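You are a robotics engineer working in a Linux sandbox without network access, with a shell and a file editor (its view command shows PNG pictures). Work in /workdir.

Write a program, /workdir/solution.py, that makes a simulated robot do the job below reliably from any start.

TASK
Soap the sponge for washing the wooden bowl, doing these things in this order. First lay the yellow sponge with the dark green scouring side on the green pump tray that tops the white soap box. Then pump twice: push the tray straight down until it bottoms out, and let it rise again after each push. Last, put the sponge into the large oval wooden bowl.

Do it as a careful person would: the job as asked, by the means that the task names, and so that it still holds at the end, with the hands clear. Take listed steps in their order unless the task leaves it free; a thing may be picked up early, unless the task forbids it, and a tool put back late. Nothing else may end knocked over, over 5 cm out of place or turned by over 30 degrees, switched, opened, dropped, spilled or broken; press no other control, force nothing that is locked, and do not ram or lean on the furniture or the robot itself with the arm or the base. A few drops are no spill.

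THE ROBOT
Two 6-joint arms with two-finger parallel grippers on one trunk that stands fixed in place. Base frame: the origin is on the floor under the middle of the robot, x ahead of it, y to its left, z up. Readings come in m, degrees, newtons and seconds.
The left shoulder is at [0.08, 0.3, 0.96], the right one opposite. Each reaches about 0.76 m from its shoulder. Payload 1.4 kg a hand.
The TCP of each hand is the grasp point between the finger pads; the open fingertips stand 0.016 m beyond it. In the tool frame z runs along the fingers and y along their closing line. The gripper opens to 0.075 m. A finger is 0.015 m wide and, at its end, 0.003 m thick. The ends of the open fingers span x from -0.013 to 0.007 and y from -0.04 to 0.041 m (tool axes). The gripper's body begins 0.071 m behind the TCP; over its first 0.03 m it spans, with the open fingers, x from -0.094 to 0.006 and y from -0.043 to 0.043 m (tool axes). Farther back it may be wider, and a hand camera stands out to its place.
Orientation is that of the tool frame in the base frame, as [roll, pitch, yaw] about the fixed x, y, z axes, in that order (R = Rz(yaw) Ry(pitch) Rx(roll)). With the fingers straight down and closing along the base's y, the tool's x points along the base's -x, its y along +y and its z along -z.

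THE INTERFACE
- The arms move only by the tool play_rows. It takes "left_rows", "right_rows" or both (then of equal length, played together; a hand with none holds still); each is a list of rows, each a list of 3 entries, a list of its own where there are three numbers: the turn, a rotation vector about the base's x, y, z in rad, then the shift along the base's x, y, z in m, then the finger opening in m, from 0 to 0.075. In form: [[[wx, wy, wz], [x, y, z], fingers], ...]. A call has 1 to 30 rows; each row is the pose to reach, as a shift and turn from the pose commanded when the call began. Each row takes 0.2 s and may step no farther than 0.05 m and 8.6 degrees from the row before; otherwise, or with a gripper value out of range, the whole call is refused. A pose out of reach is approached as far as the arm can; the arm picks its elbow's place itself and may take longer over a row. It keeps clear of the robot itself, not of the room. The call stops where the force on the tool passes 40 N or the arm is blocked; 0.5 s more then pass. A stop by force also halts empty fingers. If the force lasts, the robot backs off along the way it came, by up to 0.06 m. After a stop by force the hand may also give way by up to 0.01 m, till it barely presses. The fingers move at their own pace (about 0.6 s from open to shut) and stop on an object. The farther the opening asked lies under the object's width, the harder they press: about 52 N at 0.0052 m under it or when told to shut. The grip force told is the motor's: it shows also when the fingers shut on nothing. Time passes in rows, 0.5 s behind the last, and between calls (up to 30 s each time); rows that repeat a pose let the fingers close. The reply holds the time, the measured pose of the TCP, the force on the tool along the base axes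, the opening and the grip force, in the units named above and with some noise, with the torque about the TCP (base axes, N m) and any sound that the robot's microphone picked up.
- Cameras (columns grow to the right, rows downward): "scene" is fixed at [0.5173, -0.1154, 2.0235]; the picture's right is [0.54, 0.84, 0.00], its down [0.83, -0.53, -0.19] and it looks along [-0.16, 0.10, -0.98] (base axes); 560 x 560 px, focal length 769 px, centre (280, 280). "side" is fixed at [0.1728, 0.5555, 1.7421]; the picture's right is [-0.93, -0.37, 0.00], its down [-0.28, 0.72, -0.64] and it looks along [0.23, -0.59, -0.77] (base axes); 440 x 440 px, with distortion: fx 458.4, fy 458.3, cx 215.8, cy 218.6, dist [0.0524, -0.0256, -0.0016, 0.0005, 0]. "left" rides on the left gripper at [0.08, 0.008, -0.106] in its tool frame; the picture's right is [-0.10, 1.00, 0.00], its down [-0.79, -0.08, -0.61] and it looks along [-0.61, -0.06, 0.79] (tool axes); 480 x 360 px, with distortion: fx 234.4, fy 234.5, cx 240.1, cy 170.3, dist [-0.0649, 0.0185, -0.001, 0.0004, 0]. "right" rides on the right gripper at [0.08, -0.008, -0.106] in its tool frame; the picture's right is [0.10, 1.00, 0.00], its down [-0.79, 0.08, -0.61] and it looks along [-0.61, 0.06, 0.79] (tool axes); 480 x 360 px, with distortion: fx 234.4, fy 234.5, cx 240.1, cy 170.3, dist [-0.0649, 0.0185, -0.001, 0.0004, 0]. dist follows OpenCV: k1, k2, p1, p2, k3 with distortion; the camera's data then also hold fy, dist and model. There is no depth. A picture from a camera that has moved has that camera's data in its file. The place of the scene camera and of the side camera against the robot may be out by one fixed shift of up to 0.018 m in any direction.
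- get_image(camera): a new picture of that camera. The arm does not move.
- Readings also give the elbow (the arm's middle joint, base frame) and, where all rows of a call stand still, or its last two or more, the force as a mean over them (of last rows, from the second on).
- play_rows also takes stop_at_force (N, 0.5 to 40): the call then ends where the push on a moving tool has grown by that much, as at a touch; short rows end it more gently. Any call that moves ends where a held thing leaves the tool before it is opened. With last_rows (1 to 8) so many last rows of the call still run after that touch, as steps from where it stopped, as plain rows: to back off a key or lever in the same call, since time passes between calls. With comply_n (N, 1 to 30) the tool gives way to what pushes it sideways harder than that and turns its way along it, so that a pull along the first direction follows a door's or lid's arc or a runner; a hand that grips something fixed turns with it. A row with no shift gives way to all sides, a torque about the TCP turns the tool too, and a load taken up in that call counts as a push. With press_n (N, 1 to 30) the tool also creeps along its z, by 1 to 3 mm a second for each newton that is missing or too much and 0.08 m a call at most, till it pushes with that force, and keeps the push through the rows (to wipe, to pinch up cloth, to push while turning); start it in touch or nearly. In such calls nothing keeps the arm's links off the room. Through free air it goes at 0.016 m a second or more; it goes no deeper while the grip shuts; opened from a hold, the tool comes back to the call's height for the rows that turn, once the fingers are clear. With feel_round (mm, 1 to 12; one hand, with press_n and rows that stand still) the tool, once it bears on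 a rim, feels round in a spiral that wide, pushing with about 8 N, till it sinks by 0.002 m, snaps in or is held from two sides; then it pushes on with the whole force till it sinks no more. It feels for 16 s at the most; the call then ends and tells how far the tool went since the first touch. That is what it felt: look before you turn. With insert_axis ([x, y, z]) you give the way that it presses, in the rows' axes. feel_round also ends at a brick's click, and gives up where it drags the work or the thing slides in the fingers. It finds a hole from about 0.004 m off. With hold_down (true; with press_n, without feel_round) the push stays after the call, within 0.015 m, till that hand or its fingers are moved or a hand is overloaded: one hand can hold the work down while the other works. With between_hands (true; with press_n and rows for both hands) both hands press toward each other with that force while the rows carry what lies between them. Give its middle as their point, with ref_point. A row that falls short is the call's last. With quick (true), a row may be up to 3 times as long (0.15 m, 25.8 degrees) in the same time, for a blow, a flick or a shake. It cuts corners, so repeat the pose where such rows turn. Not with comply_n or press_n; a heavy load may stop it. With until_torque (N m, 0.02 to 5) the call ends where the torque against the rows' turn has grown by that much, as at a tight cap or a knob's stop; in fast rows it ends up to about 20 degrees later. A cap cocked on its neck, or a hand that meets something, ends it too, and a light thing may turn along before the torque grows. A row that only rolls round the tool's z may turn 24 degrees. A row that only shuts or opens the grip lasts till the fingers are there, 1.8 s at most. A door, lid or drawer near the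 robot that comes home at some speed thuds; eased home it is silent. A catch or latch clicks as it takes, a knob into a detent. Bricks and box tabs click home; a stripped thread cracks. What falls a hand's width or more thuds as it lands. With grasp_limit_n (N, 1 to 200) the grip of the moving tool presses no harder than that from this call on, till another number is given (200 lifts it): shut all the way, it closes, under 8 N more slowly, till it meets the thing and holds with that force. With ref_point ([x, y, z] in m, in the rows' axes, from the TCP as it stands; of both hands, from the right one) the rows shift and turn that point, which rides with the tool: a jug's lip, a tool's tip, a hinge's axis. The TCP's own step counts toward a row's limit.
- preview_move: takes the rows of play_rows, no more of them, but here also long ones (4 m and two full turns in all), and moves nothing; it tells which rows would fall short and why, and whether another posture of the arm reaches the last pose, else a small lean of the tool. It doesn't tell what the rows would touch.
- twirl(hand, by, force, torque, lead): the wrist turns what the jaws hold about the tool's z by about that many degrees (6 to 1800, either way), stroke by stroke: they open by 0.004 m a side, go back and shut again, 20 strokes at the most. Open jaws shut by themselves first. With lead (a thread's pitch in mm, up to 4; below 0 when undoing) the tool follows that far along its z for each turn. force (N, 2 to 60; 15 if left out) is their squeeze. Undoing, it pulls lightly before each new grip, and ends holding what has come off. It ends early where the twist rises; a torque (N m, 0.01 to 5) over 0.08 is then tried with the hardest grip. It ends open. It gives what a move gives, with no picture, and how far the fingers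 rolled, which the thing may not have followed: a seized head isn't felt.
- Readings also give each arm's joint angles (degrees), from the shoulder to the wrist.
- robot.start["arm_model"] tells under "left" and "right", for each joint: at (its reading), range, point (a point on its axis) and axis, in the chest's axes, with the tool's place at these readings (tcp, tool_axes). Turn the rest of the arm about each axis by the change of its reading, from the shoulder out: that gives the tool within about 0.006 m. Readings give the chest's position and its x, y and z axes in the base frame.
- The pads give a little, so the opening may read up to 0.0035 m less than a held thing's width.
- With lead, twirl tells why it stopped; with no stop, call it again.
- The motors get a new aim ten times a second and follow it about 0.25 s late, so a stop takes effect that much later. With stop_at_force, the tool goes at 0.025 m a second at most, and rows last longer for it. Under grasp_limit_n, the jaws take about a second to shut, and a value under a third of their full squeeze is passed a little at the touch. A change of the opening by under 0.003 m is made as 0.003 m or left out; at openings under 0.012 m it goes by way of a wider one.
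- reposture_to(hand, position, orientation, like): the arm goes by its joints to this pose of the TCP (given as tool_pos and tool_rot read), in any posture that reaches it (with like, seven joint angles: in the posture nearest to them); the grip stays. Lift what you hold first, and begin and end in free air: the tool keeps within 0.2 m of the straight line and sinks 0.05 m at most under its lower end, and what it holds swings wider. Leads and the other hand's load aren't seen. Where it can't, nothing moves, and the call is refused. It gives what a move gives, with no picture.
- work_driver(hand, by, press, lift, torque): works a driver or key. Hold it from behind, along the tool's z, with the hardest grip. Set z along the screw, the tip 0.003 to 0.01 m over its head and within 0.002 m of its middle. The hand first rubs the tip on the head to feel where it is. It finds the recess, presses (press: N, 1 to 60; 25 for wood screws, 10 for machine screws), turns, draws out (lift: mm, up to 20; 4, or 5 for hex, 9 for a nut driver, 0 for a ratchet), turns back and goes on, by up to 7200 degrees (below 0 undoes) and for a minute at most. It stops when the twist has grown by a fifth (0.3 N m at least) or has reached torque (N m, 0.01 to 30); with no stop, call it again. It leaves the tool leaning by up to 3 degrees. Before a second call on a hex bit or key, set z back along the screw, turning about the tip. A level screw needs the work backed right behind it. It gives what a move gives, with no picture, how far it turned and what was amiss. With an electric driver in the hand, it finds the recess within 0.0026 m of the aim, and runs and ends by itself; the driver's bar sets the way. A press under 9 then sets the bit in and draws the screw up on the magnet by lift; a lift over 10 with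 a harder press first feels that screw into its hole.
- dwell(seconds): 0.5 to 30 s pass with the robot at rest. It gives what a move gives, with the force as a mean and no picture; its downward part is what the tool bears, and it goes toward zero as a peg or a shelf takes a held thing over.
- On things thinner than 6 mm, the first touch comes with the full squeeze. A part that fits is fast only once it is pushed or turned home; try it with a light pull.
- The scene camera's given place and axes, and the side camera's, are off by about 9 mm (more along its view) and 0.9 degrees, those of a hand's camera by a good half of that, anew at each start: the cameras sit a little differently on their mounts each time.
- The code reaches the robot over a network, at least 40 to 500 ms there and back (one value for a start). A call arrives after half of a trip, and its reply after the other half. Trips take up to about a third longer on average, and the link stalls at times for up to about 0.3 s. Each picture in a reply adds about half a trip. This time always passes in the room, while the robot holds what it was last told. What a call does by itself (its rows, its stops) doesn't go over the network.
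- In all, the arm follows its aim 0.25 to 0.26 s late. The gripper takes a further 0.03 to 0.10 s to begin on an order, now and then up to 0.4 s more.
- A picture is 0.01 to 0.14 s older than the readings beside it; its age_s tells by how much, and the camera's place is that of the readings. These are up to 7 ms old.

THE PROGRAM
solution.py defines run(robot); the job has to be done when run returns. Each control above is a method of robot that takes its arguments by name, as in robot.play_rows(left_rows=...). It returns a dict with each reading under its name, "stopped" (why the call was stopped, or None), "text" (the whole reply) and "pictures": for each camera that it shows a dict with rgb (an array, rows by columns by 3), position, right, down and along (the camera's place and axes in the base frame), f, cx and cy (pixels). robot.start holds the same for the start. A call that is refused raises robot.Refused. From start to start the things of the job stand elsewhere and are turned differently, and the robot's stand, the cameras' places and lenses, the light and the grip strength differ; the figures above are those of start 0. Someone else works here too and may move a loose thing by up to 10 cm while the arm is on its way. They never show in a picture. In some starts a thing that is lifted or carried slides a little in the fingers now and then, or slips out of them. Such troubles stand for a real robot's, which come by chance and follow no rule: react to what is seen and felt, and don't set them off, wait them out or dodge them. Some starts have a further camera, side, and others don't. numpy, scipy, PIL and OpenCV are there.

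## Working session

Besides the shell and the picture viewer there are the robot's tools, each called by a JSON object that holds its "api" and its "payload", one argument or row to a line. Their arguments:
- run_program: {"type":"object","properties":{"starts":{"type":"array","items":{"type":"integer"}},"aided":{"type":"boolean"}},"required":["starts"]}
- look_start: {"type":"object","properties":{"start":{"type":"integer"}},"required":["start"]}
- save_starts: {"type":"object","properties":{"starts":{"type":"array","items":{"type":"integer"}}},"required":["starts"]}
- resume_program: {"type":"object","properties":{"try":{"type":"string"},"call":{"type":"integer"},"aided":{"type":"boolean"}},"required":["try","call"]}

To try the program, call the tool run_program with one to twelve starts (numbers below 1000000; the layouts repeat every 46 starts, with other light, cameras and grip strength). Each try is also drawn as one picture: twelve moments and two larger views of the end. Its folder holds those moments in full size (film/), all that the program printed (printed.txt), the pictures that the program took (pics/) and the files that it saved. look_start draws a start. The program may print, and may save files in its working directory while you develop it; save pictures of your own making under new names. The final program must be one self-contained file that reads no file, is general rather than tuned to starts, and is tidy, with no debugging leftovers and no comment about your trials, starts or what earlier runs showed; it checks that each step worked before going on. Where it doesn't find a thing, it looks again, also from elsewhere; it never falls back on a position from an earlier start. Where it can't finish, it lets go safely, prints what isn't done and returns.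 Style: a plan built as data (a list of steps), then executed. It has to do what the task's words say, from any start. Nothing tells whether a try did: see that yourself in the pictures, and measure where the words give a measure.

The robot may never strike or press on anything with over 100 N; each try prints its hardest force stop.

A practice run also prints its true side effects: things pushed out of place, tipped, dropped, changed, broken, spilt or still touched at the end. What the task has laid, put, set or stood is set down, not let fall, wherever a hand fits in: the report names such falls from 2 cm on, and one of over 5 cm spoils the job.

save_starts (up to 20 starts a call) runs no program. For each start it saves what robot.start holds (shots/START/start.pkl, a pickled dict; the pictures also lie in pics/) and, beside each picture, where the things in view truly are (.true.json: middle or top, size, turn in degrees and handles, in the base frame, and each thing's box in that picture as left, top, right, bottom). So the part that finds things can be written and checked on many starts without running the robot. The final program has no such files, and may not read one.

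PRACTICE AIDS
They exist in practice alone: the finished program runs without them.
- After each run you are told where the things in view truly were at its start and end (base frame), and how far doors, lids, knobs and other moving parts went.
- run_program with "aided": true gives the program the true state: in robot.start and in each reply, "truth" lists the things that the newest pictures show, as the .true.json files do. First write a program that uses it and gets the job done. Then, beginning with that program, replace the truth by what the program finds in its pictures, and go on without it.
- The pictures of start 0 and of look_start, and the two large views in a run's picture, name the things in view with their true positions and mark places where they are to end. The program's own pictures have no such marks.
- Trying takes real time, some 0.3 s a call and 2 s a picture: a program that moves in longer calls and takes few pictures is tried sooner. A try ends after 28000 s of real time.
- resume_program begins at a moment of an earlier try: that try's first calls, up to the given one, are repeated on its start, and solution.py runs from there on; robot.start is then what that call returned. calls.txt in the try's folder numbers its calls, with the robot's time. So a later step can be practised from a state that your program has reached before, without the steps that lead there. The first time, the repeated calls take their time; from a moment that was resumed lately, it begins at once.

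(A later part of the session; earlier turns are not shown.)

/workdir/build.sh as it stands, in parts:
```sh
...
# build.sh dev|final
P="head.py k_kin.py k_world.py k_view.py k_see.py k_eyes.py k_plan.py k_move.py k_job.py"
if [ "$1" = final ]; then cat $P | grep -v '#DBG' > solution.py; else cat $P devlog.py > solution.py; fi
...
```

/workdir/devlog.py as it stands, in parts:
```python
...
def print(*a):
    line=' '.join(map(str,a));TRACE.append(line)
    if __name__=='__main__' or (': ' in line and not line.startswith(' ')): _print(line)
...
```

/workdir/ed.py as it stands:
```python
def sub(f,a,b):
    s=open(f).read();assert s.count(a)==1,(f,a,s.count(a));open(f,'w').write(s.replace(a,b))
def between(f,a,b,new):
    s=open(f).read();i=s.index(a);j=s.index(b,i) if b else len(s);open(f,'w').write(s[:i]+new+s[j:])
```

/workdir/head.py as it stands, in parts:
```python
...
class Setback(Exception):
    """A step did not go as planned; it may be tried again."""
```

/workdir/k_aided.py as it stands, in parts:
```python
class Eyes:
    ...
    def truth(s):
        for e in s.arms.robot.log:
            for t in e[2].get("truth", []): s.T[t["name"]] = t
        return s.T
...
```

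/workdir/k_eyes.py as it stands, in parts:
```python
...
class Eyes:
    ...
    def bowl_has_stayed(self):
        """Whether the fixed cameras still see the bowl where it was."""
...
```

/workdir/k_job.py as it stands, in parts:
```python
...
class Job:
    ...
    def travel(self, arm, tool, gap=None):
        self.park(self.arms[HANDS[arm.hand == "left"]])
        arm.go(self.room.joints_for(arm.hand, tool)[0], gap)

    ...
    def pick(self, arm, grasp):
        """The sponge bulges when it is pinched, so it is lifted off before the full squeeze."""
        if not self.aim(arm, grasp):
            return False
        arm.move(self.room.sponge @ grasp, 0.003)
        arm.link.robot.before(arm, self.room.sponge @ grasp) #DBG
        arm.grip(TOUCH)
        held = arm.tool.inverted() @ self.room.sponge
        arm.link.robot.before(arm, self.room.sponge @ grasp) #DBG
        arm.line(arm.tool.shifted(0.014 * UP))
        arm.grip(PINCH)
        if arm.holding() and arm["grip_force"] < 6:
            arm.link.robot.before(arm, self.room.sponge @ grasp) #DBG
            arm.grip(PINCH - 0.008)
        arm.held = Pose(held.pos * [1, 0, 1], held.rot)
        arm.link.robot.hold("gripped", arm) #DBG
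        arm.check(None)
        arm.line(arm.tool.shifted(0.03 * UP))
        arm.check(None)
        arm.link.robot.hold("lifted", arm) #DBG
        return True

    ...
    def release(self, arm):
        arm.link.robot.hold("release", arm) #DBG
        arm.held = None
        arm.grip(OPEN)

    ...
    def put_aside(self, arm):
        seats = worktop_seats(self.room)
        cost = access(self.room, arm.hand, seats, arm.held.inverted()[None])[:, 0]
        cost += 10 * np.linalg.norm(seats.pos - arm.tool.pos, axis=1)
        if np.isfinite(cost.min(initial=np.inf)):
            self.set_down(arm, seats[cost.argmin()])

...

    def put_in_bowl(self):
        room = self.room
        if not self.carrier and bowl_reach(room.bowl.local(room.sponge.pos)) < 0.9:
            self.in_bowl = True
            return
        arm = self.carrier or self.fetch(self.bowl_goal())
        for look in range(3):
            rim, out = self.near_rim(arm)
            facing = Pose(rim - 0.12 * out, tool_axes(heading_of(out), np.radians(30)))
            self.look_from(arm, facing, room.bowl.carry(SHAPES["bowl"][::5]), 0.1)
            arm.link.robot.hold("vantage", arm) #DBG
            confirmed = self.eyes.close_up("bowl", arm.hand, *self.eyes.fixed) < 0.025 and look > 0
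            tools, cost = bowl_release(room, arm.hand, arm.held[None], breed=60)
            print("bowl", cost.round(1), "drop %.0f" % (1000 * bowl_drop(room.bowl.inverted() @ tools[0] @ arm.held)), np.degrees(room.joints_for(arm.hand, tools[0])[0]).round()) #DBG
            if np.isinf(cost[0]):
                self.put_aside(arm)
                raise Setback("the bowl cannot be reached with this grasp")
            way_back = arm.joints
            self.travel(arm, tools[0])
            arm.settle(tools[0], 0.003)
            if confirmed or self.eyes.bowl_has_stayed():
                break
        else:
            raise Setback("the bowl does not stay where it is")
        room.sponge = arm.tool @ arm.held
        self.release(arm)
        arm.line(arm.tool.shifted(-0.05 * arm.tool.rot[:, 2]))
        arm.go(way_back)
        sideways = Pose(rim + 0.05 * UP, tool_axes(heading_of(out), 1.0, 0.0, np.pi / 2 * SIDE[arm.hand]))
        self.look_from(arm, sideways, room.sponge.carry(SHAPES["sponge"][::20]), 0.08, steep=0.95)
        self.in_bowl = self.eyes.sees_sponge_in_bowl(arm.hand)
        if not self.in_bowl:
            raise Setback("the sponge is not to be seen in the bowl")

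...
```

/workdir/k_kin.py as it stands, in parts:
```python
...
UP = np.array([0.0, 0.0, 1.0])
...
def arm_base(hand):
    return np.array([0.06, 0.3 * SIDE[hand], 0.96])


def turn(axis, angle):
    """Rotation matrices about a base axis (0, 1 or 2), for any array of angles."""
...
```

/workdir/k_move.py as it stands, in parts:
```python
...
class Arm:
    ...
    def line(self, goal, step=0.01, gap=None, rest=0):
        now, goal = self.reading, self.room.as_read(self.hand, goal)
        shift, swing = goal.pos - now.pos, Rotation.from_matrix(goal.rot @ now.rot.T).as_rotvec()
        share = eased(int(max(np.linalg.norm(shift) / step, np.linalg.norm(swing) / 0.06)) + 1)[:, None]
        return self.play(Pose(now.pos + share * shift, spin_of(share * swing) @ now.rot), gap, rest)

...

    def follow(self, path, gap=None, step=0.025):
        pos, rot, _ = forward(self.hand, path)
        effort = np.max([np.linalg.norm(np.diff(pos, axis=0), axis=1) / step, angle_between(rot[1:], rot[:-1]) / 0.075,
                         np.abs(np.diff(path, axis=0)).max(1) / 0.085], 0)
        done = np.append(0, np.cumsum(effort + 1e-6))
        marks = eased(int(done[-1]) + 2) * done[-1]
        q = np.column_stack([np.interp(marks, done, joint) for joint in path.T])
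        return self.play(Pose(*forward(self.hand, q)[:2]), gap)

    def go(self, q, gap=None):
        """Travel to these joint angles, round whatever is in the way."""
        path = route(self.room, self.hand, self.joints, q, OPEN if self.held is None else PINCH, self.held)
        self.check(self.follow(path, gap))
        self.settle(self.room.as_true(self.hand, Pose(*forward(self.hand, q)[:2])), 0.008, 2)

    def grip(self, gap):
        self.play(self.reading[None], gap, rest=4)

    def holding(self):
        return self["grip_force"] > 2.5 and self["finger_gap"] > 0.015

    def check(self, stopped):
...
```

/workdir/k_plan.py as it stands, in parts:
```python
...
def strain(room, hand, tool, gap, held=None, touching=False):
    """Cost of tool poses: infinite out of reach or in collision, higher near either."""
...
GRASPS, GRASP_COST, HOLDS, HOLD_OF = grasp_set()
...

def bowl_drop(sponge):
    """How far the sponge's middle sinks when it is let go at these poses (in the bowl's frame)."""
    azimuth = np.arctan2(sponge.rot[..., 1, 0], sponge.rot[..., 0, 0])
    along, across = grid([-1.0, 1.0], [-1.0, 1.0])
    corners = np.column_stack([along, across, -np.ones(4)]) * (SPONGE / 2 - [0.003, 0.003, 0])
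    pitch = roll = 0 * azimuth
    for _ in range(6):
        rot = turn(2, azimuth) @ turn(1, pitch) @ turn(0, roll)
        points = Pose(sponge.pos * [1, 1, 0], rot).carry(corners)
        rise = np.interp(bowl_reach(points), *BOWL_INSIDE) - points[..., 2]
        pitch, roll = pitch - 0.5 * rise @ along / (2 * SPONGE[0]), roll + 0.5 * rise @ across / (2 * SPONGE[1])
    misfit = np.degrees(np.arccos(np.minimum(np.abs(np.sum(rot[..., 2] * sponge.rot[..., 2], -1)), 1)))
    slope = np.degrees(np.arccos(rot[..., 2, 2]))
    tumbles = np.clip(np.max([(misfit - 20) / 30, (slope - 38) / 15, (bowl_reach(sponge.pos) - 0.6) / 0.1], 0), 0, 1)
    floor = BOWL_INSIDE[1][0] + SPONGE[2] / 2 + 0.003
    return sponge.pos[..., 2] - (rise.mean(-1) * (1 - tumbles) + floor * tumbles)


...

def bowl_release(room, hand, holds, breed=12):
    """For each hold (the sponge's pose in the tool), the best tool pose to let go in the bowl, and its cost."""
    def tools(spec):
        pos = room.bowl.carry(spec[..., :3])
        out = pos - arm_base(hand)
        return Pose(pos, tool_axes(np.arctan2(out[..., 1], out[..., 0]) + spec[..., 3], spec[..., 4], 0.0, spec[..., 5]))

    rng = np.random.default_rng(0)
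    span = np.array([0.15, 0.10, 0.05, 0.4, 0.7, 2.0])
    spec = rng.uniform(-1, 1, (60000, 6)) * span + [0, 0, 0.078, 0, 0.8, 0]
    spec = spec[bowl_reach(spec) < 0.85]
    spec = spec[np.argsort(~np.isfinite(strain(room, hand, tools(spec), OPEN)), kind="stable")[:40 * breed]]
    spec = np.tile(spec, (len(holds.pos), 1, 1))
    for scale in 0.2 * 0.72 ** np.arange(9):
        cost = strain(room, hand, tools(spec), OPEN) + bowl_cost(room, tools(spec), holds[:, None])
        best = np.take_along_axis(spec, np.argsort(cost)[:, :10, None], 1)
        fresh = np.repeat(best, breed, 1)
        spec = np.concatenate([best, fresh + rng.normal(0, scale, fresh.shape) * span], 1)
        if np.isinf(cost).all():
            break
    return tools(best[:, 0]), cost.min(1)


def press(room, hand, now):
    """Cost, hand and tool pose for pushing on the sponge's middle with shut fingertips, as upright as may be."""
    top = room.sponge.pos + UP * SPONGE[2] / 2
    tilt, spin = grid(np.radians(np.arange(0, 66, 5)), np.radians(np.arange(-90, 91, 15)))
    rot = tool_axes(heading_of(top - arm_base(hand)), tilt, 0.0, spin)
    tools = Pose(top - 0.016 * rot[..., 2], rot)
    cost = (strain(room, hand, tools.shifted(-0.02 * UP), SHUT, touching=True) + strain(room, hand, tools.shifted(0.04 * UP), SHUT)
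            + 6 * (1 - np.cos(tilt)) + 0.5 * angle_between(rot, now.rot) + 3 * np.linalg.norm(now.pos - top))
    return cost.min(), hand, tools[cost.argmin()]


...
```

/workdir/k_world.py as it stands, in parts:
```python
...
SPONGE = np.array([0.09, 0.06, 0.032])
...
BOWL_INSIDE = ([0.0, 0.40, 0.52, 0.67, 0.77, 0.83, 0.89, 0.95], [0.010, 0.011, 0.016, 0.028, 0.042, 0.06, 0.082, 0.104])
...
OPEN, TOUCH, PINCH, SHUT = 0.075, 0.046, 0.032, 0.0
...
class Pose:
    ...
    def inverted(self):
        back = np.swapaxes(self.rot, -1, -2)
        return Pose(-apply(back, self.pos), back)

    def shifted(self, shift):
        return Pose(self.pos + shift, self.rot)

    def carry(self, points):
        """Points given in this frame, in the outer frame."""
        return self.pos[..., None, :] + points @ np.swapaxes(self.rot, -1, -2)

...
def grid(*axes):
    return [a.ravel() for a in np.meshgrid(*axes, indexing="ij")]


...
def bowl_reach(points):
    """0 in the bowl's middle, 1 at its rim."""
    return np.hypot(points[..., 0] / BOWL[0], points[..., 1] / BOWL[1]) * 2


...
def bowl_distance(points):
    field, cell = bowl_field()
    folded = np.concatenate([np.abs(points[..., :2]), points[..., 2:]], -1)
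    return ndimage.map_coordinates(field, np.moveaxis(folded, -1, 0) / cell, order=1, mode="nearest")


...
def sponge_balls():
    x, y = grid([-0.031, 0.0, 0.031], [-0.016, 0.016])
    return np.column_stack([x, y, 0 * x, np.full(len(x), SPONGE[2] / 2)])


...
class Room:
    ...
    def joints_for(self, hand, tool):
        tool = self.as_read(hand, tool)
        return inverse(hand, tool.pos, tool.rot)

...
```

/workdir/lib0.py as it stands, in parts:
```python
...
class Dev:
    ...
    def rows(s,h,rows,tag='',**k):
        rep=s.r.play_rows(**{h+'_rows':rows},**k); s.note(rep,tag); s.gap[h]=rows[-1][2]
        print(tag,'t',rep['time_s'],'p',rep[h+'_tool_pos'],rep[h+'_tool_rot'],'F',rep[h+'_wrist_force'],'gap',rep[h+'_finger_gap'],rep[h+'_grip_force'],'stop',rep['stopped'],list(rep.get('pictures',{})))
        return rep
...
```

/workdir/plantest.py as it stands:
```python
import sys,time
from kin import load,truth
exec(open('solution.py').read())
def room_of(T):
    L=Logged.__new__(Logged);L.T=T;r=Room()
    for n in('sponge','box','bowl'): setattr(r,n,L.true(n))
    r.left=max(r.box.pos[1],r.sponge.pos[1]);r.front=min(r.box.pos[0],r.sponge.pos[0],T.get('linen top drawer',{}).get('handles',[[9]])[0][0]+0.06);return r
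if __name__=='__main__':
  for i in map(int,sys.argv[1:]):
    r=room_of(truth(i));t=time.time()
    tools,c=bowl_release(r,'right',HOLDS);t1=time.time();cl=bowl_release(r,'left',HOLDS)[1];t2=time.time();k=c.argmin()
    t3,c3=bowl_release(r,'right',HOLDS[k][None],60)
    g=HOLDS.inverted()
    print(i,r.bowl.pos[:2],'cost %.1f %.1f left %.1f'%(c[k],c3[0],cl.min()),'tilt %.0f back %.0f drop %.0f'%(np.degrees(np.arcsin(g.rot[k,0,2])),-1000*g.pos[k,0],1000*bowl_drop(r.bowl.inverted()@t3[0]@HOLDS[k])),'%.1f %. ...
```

```bash
cd /workdir && export OMP_NUM_THREADS=1 && mkdir -p old/v14 && cp k_*.py devlog.py head.py old/v14/ && cat > t.py <<'E'
from ed import *
between('k_plan.py','def bowl_drop(sponge):','def bowl_release(','''def hangs(sponge):
    """1 where the sponge hangs by its end, 0 where it is more nearly level."""
    return np.clip((np.abs(sponge.rot[..., 2, 0]) - 0.8) / 0.08, 0, 1)


def bowl_settling(sponge):
    """How far the sponge's middle sinks when it is let go at these poses (in the bowl's frame), and how far it rolls."""
    azimuth = np.arctan2(sponge.rot[..., 1, 0], sponge.rot[..., 0, 0])
    along, across = grid([-1.0, 1.0], [-1.0, 1.0])
    corners = np.column_stack([along, across, -np.ones(4)]) * (SPONGE / 2 - [0.003, 0.003, 0])
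    pitch = roll = 0 * azimuth
    for _ in range(6):
        rot = turn(2, azimuth) @ turn(1, pitch) @ turn(0, roll)
        points = Pose(sponge.pos * [1, 1, 0], rot).carry(corners)
        rise = np.interp(bowl_reach(points), *BOWL_INSIDE) - points[..., 2]
        pitch, roll = pitch - 0.5 * rise @ along / (2 * SPONGE[0]), roll + 0.5 * rise @ across / (2 * SPONGE[1])
    normal, reach = rot[..., 2], bowl_reach(sponge.pos)
    misfit = np.degrees(np.arccos(np.minimum(np.abs(np.sum(normal * sponge.rot[..., 2], -1)), 1)))
    slope = np.degrees(np.arccos(normal[..., 2]))
    tumbles = np.clip(np.max([(misfit - 20) / 30, (slope - 38) / 15, (reach - 0.6) / 0.1, hangs(sponge)], 0), 0, 1)
    stands = np.clip((np.abs(sponge.rot[..., 2, 0]) - 0.94) / 0.04, 0, 1) * np.clip((0.5 - reach) / 0.2, 0, 1)
    floor = BOWL_INSIDE[1][0] + SPONGE[2] / 2 + 0.003 + 0.012 * stands
    drop = sponge.pos[..., 2] - (rise.mean(-1) * (1 - tumbles) + floor * tumbles)
    return drop, np.sum(normal * sponge.rot[..., 1], -1) * (1 - hangs(sponge))


def bowl_cost(room, tool, held):
    """Cost of letting go at these tool poses. A sponge that rolls as it settles may wedge between the open fingers."""
    sponge = room.bowl.inverted() @ tool @ held
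    balls = sponge_balls()
    gap = (bowl_distance(sponge.carry(balls[:, :3])) - balls[:, 3]).min(-1)
    drop, roll = bowl_settling(sponge)
    reach, finger_under = bowl_reach(sponge.pos), tool.rot[..., 2, 1]
    cost = (400 * np.maximum(drop - 0.006, 0) + 1500 * np.maximum(-gap, 0) + 200 * np.maximum(sponge.pos[..., 2] - 0.045, 0)
            + 30 * roll ** 2 + 14 * finger_under ** 2 + 4 * reach ** 2)
    return np.where(reach < 0.8, cost, np.inf)


''')
sub('k_plan.py','''def press(room, hand, now):''','''def bowl_exit(room, hand, tool):
    """The shift by which the open hand leaves the sponge in the bowl: back and up, but not along its closing line."""
    lift = np.array([0.3, 0.6, 1.0, 1.5, 2.5])
    ways = lift[:, None] * (UP - tool.rot[:, 1] * tool.rot[2, 1]) - tool.rot[:, 2]
    ways *= 0.07 / np.linalg.norm(ways, axis=1, keepdims=True)
    tools = Pose(tool.pos + np.array([0.2, 0.5, 1.0])[:, None, None] * ways, np.broadcast_to(tool.rot, (3, len(lift), 3, 3)))
    return ways[np.argmin(np.minimum(strain(room, hand, tools, OPEN, touching=True), 10).sum(0) + 0.5 * np.log(lift) ** 2)]


def press(room, hand, now):''')
sub('k_move.py','''    def follow(self''','''    def sink(self, goal):
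        """Come down to a pose; the hand stays where it is if it comes to rest below it."""
        for _ in range(4):
            self.check(self.line(goal, 0.006))
            if self.tool.pos[2] < goal.pos[2] + 0.003:
                break

    def follow(self''')
sub('k_job.py','''        arm.line(arm.tool.shifted(0.03 * UP))
        arm.check(None)
''','''        lifted = arm.tool.shifted(0.03 * UP)
        if arm.line(lifted) and arm.holding():
            arm.line(lifted)
        arm.check(None)
''')
between('k_job.py','''            print("bowl", cost''','''        sideways = Pose''','''            print("bowl", cost.round(1), "drop %.0f" % (1000 * bowl_settling(room.bowl.inverted() @ tools[0] @ arm.held)[0]), np.degrees(room.joints_for(arm.hand, tools[0])[0]).round(), (tools[0] @ arm.held).pos, (tools[0] @ arm.held).rot[2]) #DBG
            if np.isinf(cost[0]):
                self.put_aside(arm)
                raise Setback("the bowl cannot be reached with this grasp")
            way_back, tool, away = arm.joints, tools[0], bowl_exit(room, arm.hand, tools[0])
            self.travel(arm, tool.shifted(0.4 * away))
            arm.sink(tool.shifted(-0.005 * hangs(tool @ arm.held) * UP))
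            if confirmed or self.eyes.bowl_has_stayed():
                break
        else:
            raise Setback("the bowl does not stay where it is")
        self.leave_in_bowl(arm, away)
        arm.go(way_back)
''')
sub('k_job.py','''    def put_in_bowl(self):''','''    def leave_in_bowl(self, arm, away):
        """Let go, draw back, and feel with the fingers whether the sponge has come along; if so, put it back."""
        tool, held = arm.tool, arm.held
        self.room.sponge = tool @ held
        for attempt in range(1, 4):
            self.release(arm)
            arm.line(tool.shifted(away))
            arm.grip(PINCH)
            print("  left", away, arm["finger_gap"], arm["grip_force"]) #DBG
            if not arm.holding():
                return
            arm.held = held
            arm.sink(tool.shifted(0.15 * attempt * away))
        raise Setback("the sponge does not come off the fingers")

    def put_in_bowl(self):''')
E
python t.py && ./build.sh dev && cat > bowltab.py <<'E'
import sys
ids=list(map(int,sys.argv[1:])) or range(46);sys.argv=sys.argv[:1]
exec(open('plantest.py').read().split("if __name__=='__main__':\n  for")[0])
g=HOLDS.inverted();rows=[]
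for i in ids:
    r=room_of(truth(i))
    tools,c=bowl_release(r,'right',HOLDS);k=(c+np.array([GRASP_COST[HOLD_OF==j].min() for j in range(len(c))])).argmin()
    t3,c3=bowl_release(r,'right',HOLDS[k][None],60);s=r.bowl.inverted()@t3[0]@HOLDS[k];d,ro=bowl_settling(s);e=bowl_exit(r,'right',t3[0])
    q=np.degrees(r.joints_for('right',t3[0])[0]).round().astype(int)
    rows.append((np.linalg.norm((r.bowl.pos-arm_base('right'))[:2]),'%2d y%3.0f c%4.1f t%3.0f b%3.0f drop %2.0f z %2.0f r %.2f ax %.2f tz %.2f yz %.2f roll %.2f up %.2f'%(i,np.degrees(r.bowl.yaw)%180,c3[0],np.degrees(np.arcsin(g.rot[k,0,2])),-1000*g.pos[k,0],1000*d,1000*s.pos[2]-27,bowl_reach(s.pos),s.rot[2,0],t3[0].rot[2,2],t3[0].rot[2,1],ro,e[2]/0.07)))
for d,l in sorted(rows): print('%.3f'%d,l)
E
python bowltab.py
```

```text
1516 solution.py
0.508 43 y165 c 0.2 t 20 b -0 drop  5 z  7 r 0.19 ax 0.17 tz -0.87 yz 0.04 roll -0.00 up 0.95
0.535 39 y176 c 0.4 t 20 b -0 drop  6 z 12 r 0.30 ax 0.35 tz -0.76 yz 0.03 roll 0.00 up 0.90
0.536 24 y  6 c 0.2 t 30 b  0 drop  5 z  8 r 0.24 ax 0.13 tz -0.79 yz 0.00 roll -0.00 up 0.92
0.552 25 y 64 c 0.6 t 30 b  0 drop  5 z 17 r 0.35 ax -0.05 tz -0.89 yz 0.05 roll 0.00 up 0.96
0.553  9 y170 c 0.6 t 30 b  0 drop  6 z 11 r 0.28 ax 0.20 tz -0.74 yz 0.05 roll -0.00 up 0.90
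0.554 20 y 39 c 0.7 t 30 b  0 drop  6 z 11 r 0.30 ax 0.21 tz -0.74 yz -0.03 roll -0.04 up 0.93
0.588  3 y173 c 0.8 t 30 b 13 drop  5 z 16 r 0.41 ax -0.09 tz -0.91 yz -0.02 roll -0.01 up 0.94
0.616 28 y162 c 1.0 t 30 b 13 drop  6 z 16 r 0.39 ax 0.01 tz -0.86 yz -0.00 roll -0.03 up 0.92
0.628  4 y 87 c 1.7 t 40 b  0 drop  6 z 13 r 0.25 ax 0.06 tz -0.73 yz -0.02 roll -0.01 up 0.89
0.642 17 y162 c 1.7 t 50 b  0 drop  2 z 18 r 0.46 ax -0.25 tz -0.82 yz -0.06 roll -0.01 up 0.89
0.646 30 y 87 c 3.7 t 30 b  0 drop 10 z 15 r 0.23 ax 0.27 tz -0.70 yz 0.02 roll 0.02 up 0.88
0.659 42 y167 c 3.1 t 40 b  0 drop  7 z 20 r 0.45 ax -0.01 tz -0.77 yz -0.06 roll -0.04 up 0.91
0.662 23 y 82 c 4.6 t 50 b  0 drop  6 z 20 r 0.44 ax -0.06 tz -0.67 yz -0.24 roll 0.03 up 0.84
0.664 36 y163 c 2.7 t 40 b  0 drop  6 z 18 r 0.39 ax 0.04 tz -0.74 yz -0.09 roll -0.06 up 0.89
0.671 19 y  6 c 2.9 t 50 b 13 drop  5 z 15 r 0.39 ax -0.18 tz -0.76 yz 0.16 roll 0.09 up 0.90
0.674 14 y172 c 3.4 t 40 b 13 drop  6 z 16 r 0.37 ax -0.01 tz -0.75 yz -0.20 roll -0.12 up 0.89
0.674 10 y 88 c 8.2 t 20 b-13 drop 19 z 21 r 0.22 ax 0.58 tz -0.57 yz 0.00 roll -0.01 up 0.82
0.676 13 y176 c 4.7 t 40 b  0 drop  8 z 22 r 0.46 ax 0.01 tz -0.75 yz -0.10 roll -0.03 up 0.85
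0.678 37 y 54 c 4.8 t 40 b 13 drop  8 z 19 r 0.42 ax 0.06 tz -0.72 yz -0.08 roll 0.11 up 0.88
0.683 35 y  1 c 3.7 t 50 b  0 drop  5 z 20 r 0.45 ax -0.12 tz -0.72 yz -0.14 roll -0.03 up 0.88
0.686 45 y 91 c 7.4 t-20 b-26 drop 17 z 31 r 0.24 ax 0.98 tz -0.51 yz 0.00 roll 0.00 up 0.87
0.693 11 y168 c 5.2 t 50 b  0 drop  7 z 22 r 0.46 ax -0.10 tz -0.72 yz -0.07 roll -0.05 up 0.88
0.697  0 y177 c 9.0 t 60 b 13 drop 13 z 25 r 0.41 ax -0.22 tz -0.65 yz -0.33 roll -0.11 up 0.86
0.700 34 y  5 c 8.1 t 50 b  0 drop 11 z 28 r 0.47 ax -0.07 tz -0.67 yz 0.26 roll 0.01 up 0.89
0.703 18 y  0 c 9.3 t 60 b  0 drop 11 z 30 r 0.47 ax -0.20 tz -0.62 yz -0.38 roll 0.01 up 0.87
0.704  1 y167 c 8.1 t 50 b  0 drop 13 z 25 r 0.42 ax -0.03 tz -0.66 yz -0.06 roll -0.05 up 0.86
0.707 33 y119 c 8.3 t-20 b-26 drop 17 z 31 r 0.29 ax 0.99 tz -0.49 yz -0.01 roll -0.00 up 0.78
0.712 21 y123 c 8.2 t-20 b-26 drop 17 z 31 r 0.28 ax 0.99 tz -0.46 yz -0.01 roll -0.00 up 0.85
0.712 38 y 80 c 8.5 t-20 b-26 drop 17 z 31 r 0.28 ax 0.99 tz -0.46 yz 0.00 roll 0.00 up 0.86
0.714  8 y  9 c 9.4 t-30 b-26 drop 17 z 31 r 0.29 ax 0.99 tz -0.41 yz 0.02 roll 0.00 up 0.84
0.715 32 y 28 c 8.6 t-30 b-26 drop 18 z 31 r 0.30 ax 1.00 tz -0.46 yz 0.01 roll 0.00 up 0.85
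0.716  5 y110 c 8.8 t-20 b-26 drop 17 z 31 r 0.30 ax 0.99 tz -0.45 yz -0.00 roll -0.00 up 0.85
0.719  2 y173 c10.4 t-30 b-26 drop 20 z 31 r 0.35 ax 1.00 tz -0.41 yz -0.01 roll 0.00 up 0.74
0.723 29 y146 c 8.6 t-20 b-26 drop 17 z 31 r 0.29 ax 0.99 tz -0.45 yz -0.01 roll 0.00 up 0.91
0.726 44 y 26 c 9.0 t-30 b-26 drop 17 z 31 r 0.29 ax 1.00 tz -0.42 yz 0.00 roll 0.00 up 0.75
0.727 15 y162 c 8.9 t-30 b-26 drop 18 z 31 r 0.31 ax 1.00 tz -0.44 yz -0.02 roll -0.00 up 0.85
0.732 26 y 58 c 9.6 t-20 b-26 drop 17 z 31 r 0.29 ax 1.00 tz -0.42 yz 0.00 roll -0.00 up 0.84
0.735  7 y154 c 9.3 t-20 b-26 drop 17 z 31 r 0.30 ax 1.00 tz -0.42 yz -0.01 roll 0.00 up 0.90
0.738  6 y 44 c 9.6 t-20 b-26 drop 18 z 32 r 0.30 ax 1.00 tz -0.40 yz 0.01 roll 0.00 up 0.90
0.742 31 y 25 c 9.6 t-30 b-26 drop 18 z 31 r 0.31 ax 0.99 tz -0.40 yz 0.02 roll 0.00 up 0.95
0.744 40 y 77 c12.0 t-20 b-26 drop 20 z 34 r 0.30 ax 1.00 tz -0.37 yz 0.01 roll 0.00 up 0.83
0.745 16 y151 c 9.8 t-30 b-26 drop 18 z 32 r 0.30 ax 0.99 tz -0.40 yz -0.04 roll -0.00 up 0.84
0.745 41 y165 c 9.6 t-30 b-26 drop 18 z 32 r 0.30 ax 1.00 tz -0.41 yz -0.02 roll -0.00 up 0.90
0.754 12 y102 c15.3 t-10 b-26 drop 26 z 39 r 0.31 ax 0.99 tz -0.31 yz 0.00 roll 0.00 up 0.69
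0.757 22 y 97 c16.2 t-10 b-26 drop 27 z 41 r 0.30 ax 0.99 tz -0.28 yz 0.00 roll 0.00 up 0.80
0.760 27 y 80 c16.1 t-20 b-26 drop 27 z 40 r 0.32 ax 1.00 tz -0.31 yz -0.01 roll 0.00 up 0.81
```

{"api": "run_program", "payload": {
  "starts": [19,20,21,23,24,25,26,28,29,30],
  "aided": true
}}

```text
start 19: the program ran to its end; ended at 275 s after 126 calls; force stops 0; side effects: none; picture: runs/015_start19/film.png
truly, at the start (base frame, m): sponge middle [0.419, -0.018, 0.926]; washing-up soap caddy middle [0.514, 0.163, 0.93], turned -178.0 degrees; soap caddy tray middle [0.514, 0.163, 0.954], slid to -0.0 (shut 0.0, open 0.008); wooden dough bowl middle [0.73, -0.272, 0.962], turned -174.0 degrees; linen top drawer middle [0.603, -0.106, 0.755], slid to 0.0 (shut 0.0, open 0.43); sink cupboard right door middle [0.409, 0.351, 0.512], turned to 0.0 degrees (shut 0.0, open 105.0)
truly, at the end (base frame, m): sponge middle [0.659, -0.268, 0.949]; washing-up soap caddy middle [0.514, 0.163, 0.93], turned -178.0 degrees; soap caddy tray middle [0.514, 0.163, 0.954], slid to -0.0 (shut 0.0, open 0.008); wooden dough bowl middle [0.728, -0.272, 0.962], turned -173.0 degrees
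truly, parts that move: soap caddy tray slides from 0 (shut) to 8 (open) mm: -0 at the start, -0 to 8 on the way, -0 at the end; linen top drawer slides from 0 (shut) to 430 (open) mm: 0 at the start, 0 to 0 on the way, 0 at the end; sink cupboard right door turns from 0 (shut) to 105 (open) degrees: 0 at the start, 0 to 0 on the way, 0 at the end; second splashback socket switch turns from -7 (shut) to 7 (open) degrees: 7 at the start, 7 to 7 on the way, 7 at the end; splashback socket switch turns from -7 (shut) to 7 (open) degrees: -7 at the start, -7 to -7 on the way, -7 at the end
lay the sponge on the tray: the sponge slipped out of the hand
Done: the sponge is soaped and lies in the bowl.
tray peaks [8.0, 8.0, 2.7]

start 20: the program ran to its end; ended at 351 s after 134 calls; force stops 2, the hardest at 40 N; side effects: none; picture: runs/015_start20/film.png
truly, at the start (base frame, m): sponge middle [0.401, 0.126, 0.926]; washing-up soap caddy middle [0.556, 0.176, 0.93], turned -10.0 degrees; soap caddy tray middle [0.556, 0.176, 0.954], slid to -0.0 (shut 0.0, open 0.008); wooden dough bowl middle [0.597, -0.165, 0.962], turned -141.0 degrees; sink cupboard right door middle [0.409, 0.401, 0.512], turned to 0.0 degrees (shut 0.0, open 105.0); linen top drawer middle [0.603, -0.056, 0.755], slid to 0.0 (shut 0.0, open 0.43)
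truly, at the end (base frame, m): sponge middle [0.536, 0.212, 0.989]; washing-up soap caddy middle [0.556, 0.176, 0.93], turned -10.0 degrees; soap caddy tray middle [0.556, 0.176, 0.954], slid to -0.0 (shut 0.0, open 0.008); wooden dough bowl middle [0.597, -0.165, 0.962], turned -141.0 degrees
truly, parts that move: soap caddy tray slides from 0 (shut) to 8 (open) mm: -0 at the start, -0 to 8 on the way, -0 at the end; sink cupboard right door turns from 0 (shut) to 105 (open) degrees: 0 at the start, 0 to 0 on the way, 0 at the end; linen top drawer slides from 0 (shut) to 430 (open) mm: 0 at the start, 0 to 0 on the way, 0 at the end; kitchen tap lever turns from 0 (shut) to 48 (open) degrees: -0 at the start, -0 to -0 on the way, -0 at the end
put the sponge into the bowl: the right arm was stopped: stopped in row 3 (right hand): the force on the tool passed its limit at 40 N (the readings are from after the stop); the commanded pose is now the measured one
put the sponge into the bowl: the sponge lies out of reach
put the sponge into the bowl: the sponge lies out of reach
put the sponge into the bowl: the sponge lies out of reach
put the sponge into the bowl: the sponge lies out of reach
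put the sponge into the bowl: the sponge lies out of reach
put the sponge into the bowl: the sponge lies out of reach
put the sponge into the bowl: the sponge lies out of reach
Not done: put the sponge into the bowl; take the hands clear
tray peaks [8.0, 8.0, 6.9]

start 21: the program ran to its end; ended at 180 s after 98 calls; force stops 0; side effects: none; picture: runs/015_start21/film.png
truly, at the start (base frame, m): sponge middle [0.368, -0.187, 0.926]; washing-up soap caddy middle [0.423, -0.01, 0.93], turned -10.0 degrees; soap caddy tray middle [0.423, -0.01, 0.954], slid to -0.0 (shut 0.0, open 0.008); wooden dough bowl middle [0.771, -0.331, 0.962], turned -57.0 degrees
truly, at the end (base frame, m): sponge middle [0.741, -0.302, 0.969]; washing-up soap caddy middle [0.423, -0.01, 0.93], turned -10.0 degrees; soap caddy tray middle [0.423, -0.01, 0.954], slid to -0.0 (shut 0.0, open 0.008); wooden dough bowl middle [0.771, -0.331, 0.962], turned -57.0 degrees
truly, parts that move: soap caddy tray slides from 0 (shut) to 8 (open) mm: -0 at the start, -0 to 8 on the way, -0 at the end; linen top drawer slides from 0 (shut) to 430 (open) mm: 0 at the start, 0 to 0 on the way, 0 at the end; second splashback socket switch turns from -7 (shut) to 7 (open) degrees: 7 at the start, 7 to 7 on the way, 7 at the end; splashback socket switch turns from -7 (shut) to 7 (open) degrees: -7 at the start, -7 to -7 on the way, -7 at the end
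Done: the sponge is soaped and lies in the bowl.
tray peaks [8.0, 8.0]

start 23: the program ran to its end; ended at 230 s after 135 calls; force stops 0; side effects: none; picture: runs/015_start23/film.png
truly, at the start (base frame, m): sponge middle [0.52, -0.069, 0.926]; washing-up soap caddy middle [0.626, 0.081, 0.93], turned 63.0 degrees; soap caddy tray middle [0.626, 0.081, 0.954], slid to -0.0 (shut 0.0, open 0.008); wooden dough bowl middle [0.714, -0.199, 0.962], turned 82.0 degrees; linen top drawer middle [0.553, -0.106, 0.755], slid to 0.0 (shut 0.0, open 0.43)
truly, at the end (base frame, m): sponge middle [0.7, -0.206, 0.938]; washing-up soap caddy middle [0.626, 0.081, 0.93], turned 63.0 degrees; soap caddy tray middle [0.626, 0.081, 0.954], slid to -0.0 (shut 0.0, open 0.008); wooden dough bowl middle [0.714, -0.199, 0.962], turned 81.0 degrees
truly, parts that move: soap caddy tray slides from 0 (shut) to 8 (open) mm: -0 at the start, -0 to 8 on the way, -0 at the end; linen top drawer slides from 0 (shut) to 430 (open) mm: 0 at the start, 0 to 0 on the way, 0 at the end; splashback socket switch turns from -7 (shut) to 7 (open) degrees: -7 at the start, -7 to -7 on the way, -7 at the end; second splashback socket switch turns from -7 (shut) to 7 (open) degrees: 7 at the start, 7 to 7 on the way, 7 at the end; linen middle drawer slides from 0 (shut) to 430 (open) mm: 0 at the start, 0 to 0 on the way, 0 at the end; kitchen tap lever turns from 0 (shut) to 48 (open) degrees: -0 at the start, -0 to -0 on the way, -0 at the end
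Done: the sponge is soaped and lies in the bowl.
tray peaks [8.0, 8.0]

start 24: the program ran to its end; ended at 254 s after 134 calls; force stops 0; side effects: none; picture: runs/015_start24/film.png
truly, at the start (base frame, m): sponge middle [0.515, 0.02, 0.926]; washing-up soap caddy middle [0.544, 0.157, 0.93], turned 120.0 degrees; soap caddy tray middle [0.544, 0.157, 0.954], slid to -0.0 (shut 0.0, open 0.008); wooden dough bowl middle [0.591, -0.229, 0.962], turned -174.0 degrees; linen top drawer middle [0.553, -0.056, 0.755], slid to 0.0 (shut 0.0, open 0.43)
truly, at the end (base frame, m): sponge middle [0.635, -0.229, 0.943]; washing-up soap caddy middle [0.544, 0.157, 0.93], turned 120.0 degrees; soap caddy tray middle [0.544, 0.157, 0.954], slid to -0.0 (shut 0.0, open 0.008); wooden dough bowl middle [0.591, -0.229, 0.962], turned -174.0 degrees
truly, parts that move: soap caddy tray slides from 0 (shut) to 8 (open) mm: -0 at the start, -0 to 8 on the way, -0 at the end; linen top drawer slides from 0 (shut) to 430 (open) mm: 0 at the start, 0 to 0 on the way, 0 at the end; linen middle drawer slides from 0 (shut) to 430 (open) mm: 0 at the start, 0 to 0 on the way, 0 at the end; splashback socket switch turns from -7 (shut) to 7 (open) degrees: -7 at the start, -7 to -7 on the way, -7 at the end; kitchen tap lever turns from 0 (shut) to 48 (open) degrees: -0 at the start, -0 to -0 on the way, -0 at the end; second splashback socket switch turns from -7 (shut) to 7 (open) degrees: 7 at the start, 7 to 7 on the way, 7 at the end
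Done: the sponge is soaped and lies in the bowl.
tray peaks [8.0, 8.0, 2.0]

start 25: the program ran to its end; ended at 219 s after 135 calls; force stops 0; side effects: none; picture: runs/015_start25/film.png
truly, at the start (base frame, m): sponge middle [0.416, 0.094, 0.926]; washing-up soap caddy middle [0.559, 0.114, 0.93], turned -109.0 degrees; soap caddy tray middle [0.559, 0.114, 0.954], slid to -0.0 (shut 0.0, open 0.008); wooden dough bowl middle [0.605, -0.214, 0.962], turned -116.0 degrees; linen top drawer middle [0.603, -0.106, 0.755], slid to 0.0 (shut 0.0, open 0.43); sink cupboard right door middle [0.409, 0.351, 0.512], turned to 0.0 degrees (shut 0.0, open 105.0)
truly, at the end (base frame, m): sponge middle [0.559, -0.224, 0.95]; washing-up soap caddy middle [0.559, 0.114, 0.93], turned -109.0 degrees; soap caddy tray middle [0.559, 0.114, 0.954], slid to -0.0 (shut 0.0, open 0.008); wooden dough bowl middle [0.605, -0.214, 0.962], turned -116.0 degrees
truly, parts that move: soap caddy tray slides from 0 (shut) to 8 (open) mm: -0 at the start, -0 to 8 on the way, -0 at the end; linen top drawer slides from 0 (shut) to 430 (open) mm: 0 at the start, 0 to 0 on the way, 0 at the end; sink cupboard right door turns from 0 (shut) to 105 (open) degrees: 0 at the start, 0 to 0 on the way, 0 at the end; kitchen tap lever turns from 0 (shut) to 48 (open) degrees: -0 at the start, -0 to -0 on the way, -0 at the end
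Done: the sponge is soaped and lies in the bowl.
tray peaks [2.6, 8.0, 8.0, 1.6]

start 26: the program ran to its end; ended at 273 s after 155 calls; force stops 0; side effects: none; picture: runs/015_start26/film.png
truly, at the start (base frame, m): sponge middle [0.522, -0.055, 0.926]; washing-up soap caddy middle [0.489, 0.17, 0.932], turned -169.0 degrees; soap caddy tray middle [0.489, 0.169, 0.955], slid to -0.0 (shut 0.0, open 0.008); wooden dough bowl middle [0.788, -0.227, 0.962], turned -122.0 degrees; linen top drawer middle [0.603, -0.106, 0.755], slid to 0.0 (shut 0.0, open 0.43); sink cupboard right door middle [0.409, 0.351, 0.512], turned to 0.0 degrees (shut 0.0, open 105.0)
truly, at the end (base frame, m): sponge middle [0.748, -0.238, 0.969]; washing-up soap caddy middle [0.489, 0.169, 0.932], turned -169.0 degrees; soap caddy tray middle [0.489, 0.169, 0.955], slid to -0.0 (shut 0.0, open 0.008); wooden dough bowl middle [0.788, -0.226, 0.962], turned -121.0 degrees
truly, parts that move: soap caddy tray slides from 0 (shut) to 8 (open) mm: -0 at the start, -0 to 8 on the way, -0 at the end; linen top drawer slides from 0 (shut) to 430 (open) mm: 0 at the start, 0 to 0 on the way, 0 at the end; sink cupboard right door turns from 0 (shut) to 105 (open) degrees: 0 at the start, 0 to 0 on the way, 0 at the end; linen middle drawer slides from 0 (shut) to 430 (open) mm: 0 at the start, 0 to 0 on the way, 0 at the end; second splashback socket switch turns from -7 (shut) to 7 (open) degrees: 7 at the start, 7 to 7 on the way, 7 at the end; splashback socket switch turns from -7 (shut) to 7 (open) degrees: -7 at the start, -7 to -7 on the way, -7 at the end
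Done: the sponge is soaped and lies in the bowl.
tray peaks [8.0, 8.0, 2.5]

start 28: the program ran to its end; ended at 407 s after 214 calls; force stops 0; side effects: none; picture: runs/015_start28/film.png
truly, at the start (base frame, m): sponge middle [0.534, -0.044, 0.926]; washing-up soap caddy middle [0.502, 0.104, 0.932], turned -112.0 degrees; soap caddy tray middle [0.502, 0.103, 0.955], slid to -0.0 (shut 0.0, open 0.008); wooden dough bowl middle [0.676, -0.283, 0.962], turned -18.0 degrees; linen top drawer middle [0.553, -0.156, 0.755], slid to 0.0 (shut 0.0, open 0.43)
truly, at the end (base frame, m): sponge middle [0.621, -0.281, 0.946]; washing-up soap caddy middle [0.502, 0.104, 0.932], turned -112.0 degrees; soap caddy tray middle [0.502, 0.103, 0.955], slid to -0.0 (shut 0.0, open 0.008); wooden dough bowl middle [0.676, -0.283, 0.962], turned -18.0 degrees
truly, parts that move: soap caddy tray slides from 0 (shut) to 8 (open) mm: -0 at the start, -0 to 8 on the way, -0 at the end; linen top drawer slides from 0 (shut) to 430 (open) mm: 0 at the start, 0 to 0 on the way, 0 at the end; splashback socket switch turns from -7 (shut) to 7 (open) degrees: -7 at the start, -7 to -7 on the way, -7 at the end; second splashback socket switch turns from -7 (shut) to 7 (open) degrees: 7 at the start, 7 to 7 on the way, 7 at the end; linen middle drawer slides from 0 (shut) to 430 (open) mm: 0 at the start, 0 to 0 on the way, 0 at the end; kitchen tap lever turns from 0 (shut) to 48 (open) degrees: -0 at the start, -0 to -0 on the way, -0 at the end
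lay the sponge on the tray: the tray cannot be reached with this grasp
lay the sponge on the tray: the tray cannot be reached with this grasp
Done: the sponge is soaped and lies in the bowl.
tray peaks [6.8, 8.0, 8.0]

start 29: the program ran to its end; ended at 245 s after 121 calls; force stops 0; side effects: none; picture: runs/015_start29/film.png
truly, at the start (base frame, m): sponge middle [0.468, 0.0, 0.926]; washing-up soap caddy middle [0.513, 0.161, 0.93], turned -60.0 degrees; soap caddy tray middle [0.513, 0.161, 0.954], slid to -0.0 (shut 0.0, open 0.008); wooden dough bowl middle [0.772, -0.174, 0.962], turned 146.0 degrees; linen top drawer middle [0.553, -0.056, 0.755], slid to 0.0 (shut 0.0, open 0.43)
truly, at the end (base frame, m): sponge middle [0.712, -0.162, 0.969]; washing-up soap caddy middle [0.513, 0.161, 0.93], turned -60.0 degrees; soap caddy tray middle [0.513, 0.161, 0.954], slid to -0.0 (shut 0.0, open 0.008); wooden dough bowl middle [0.772, -0.174, 0.962], turned 146.0 degrees
truly, parts that move: soap caddy tray slides from 0 (shut) to 8 (open) mm: -0 at the start, -0 to 8 on the way, -0 at the end; linen top drawer slides from 0 (shut) to 430 (open) mm: 0 at the start, 0 to 0 on the way, 0 at the end; linen middle drawer slides from 0 (shut) to 430 (open) mm: 0 at the start, 0 to 0 on the way, 0 at the end; kitchen tap lever turns from 0 (shut) to 48 (open) degrees: -0 at the start, -0 to -0 on the way, -0 at the end; splashback socket switch turns from -7 (shut) to 7 (open) degrees: -7 at the start, -7 to -7 on the way, -7 at the end; second splashback socket switch turns from -7 (shut) to 7 (open) degrees: 7 at the start, 7 to 7 on the way, 7 at the end
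Done: the sponge is soaped and lies in the bowl.
tray peaks [8.0, 8.0, 2.4]

start 30: the program ran to its end; ended at 174 s after 98 calls; force stops 0; side effects: none; picture: runs/015_start30/film.png
truly, at the start (base frame, m): sponge middle [0.434, -0.06, 0.926]; washing-up soap caddy middle [0.513, 0.082, 0.93], turned 65.0 degrees; soap caddy tray middle [0.513, 0.082, 0.954], slid to -0.0 (shut 0.0, open 0.008); wooden dough bowl middle [0.7, -0.209, 0.962], turned 87.0 degrees; linen top drawer middle [0.603, -0.156, 0.755], slid to 0.0 (shut 0.0, open 0.43); sink cupboard right door middle [0.409, 0.301, 0.512], turned to 0.0 degrees (shut 0.0, open 105.0)
truly, at the end (base frame, m): sponge middle [0.707, -0.27, 0.947]; washing-up soap caddy middle [0.513, 0.082, 0.93], turned 65.0 degrees; soap caddy tray middle [0.513, 0.082, 0.954], slid to -0.0 (shut 0.0, open 0.008); wooden dough bowl middle [0.7, -0.209, 0.962], turned 87.0 degrees
truly, parts that move: soap caddy tray slides from 0 (shut) to 8 (open) mm: -0 at the start, -0 to 8 on the way, -0 at the end; linen top drawer slides from 0 (shut) to 430 (open) mm: 0 at the start, 0 to 0 on the way, 0 at the end; sink cupboard right door turns from 0 (shut) to 105 (open) degrees: 0 at the start, 0 to 0 on the way, 0 at the end; kitchen tap lever turns from 0 (shut) to 48 (open) degrees: -0 at the start, -0 to -0 on the way, -0 at the end; second splashback socket switch turns from -7 (shut) to 7 (open) degrees: 7 at the start, 7 to 7 on the way, 7 at the end; splashback socket switch turns from -7 (shut) to 7 (open) degrees: -7 at the start, -7 to -7 on the way, -7 at the end
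Done: the sponge is soaped and lies in the bowl.
tray peaks [8.0, 8.0, 2.6]
```

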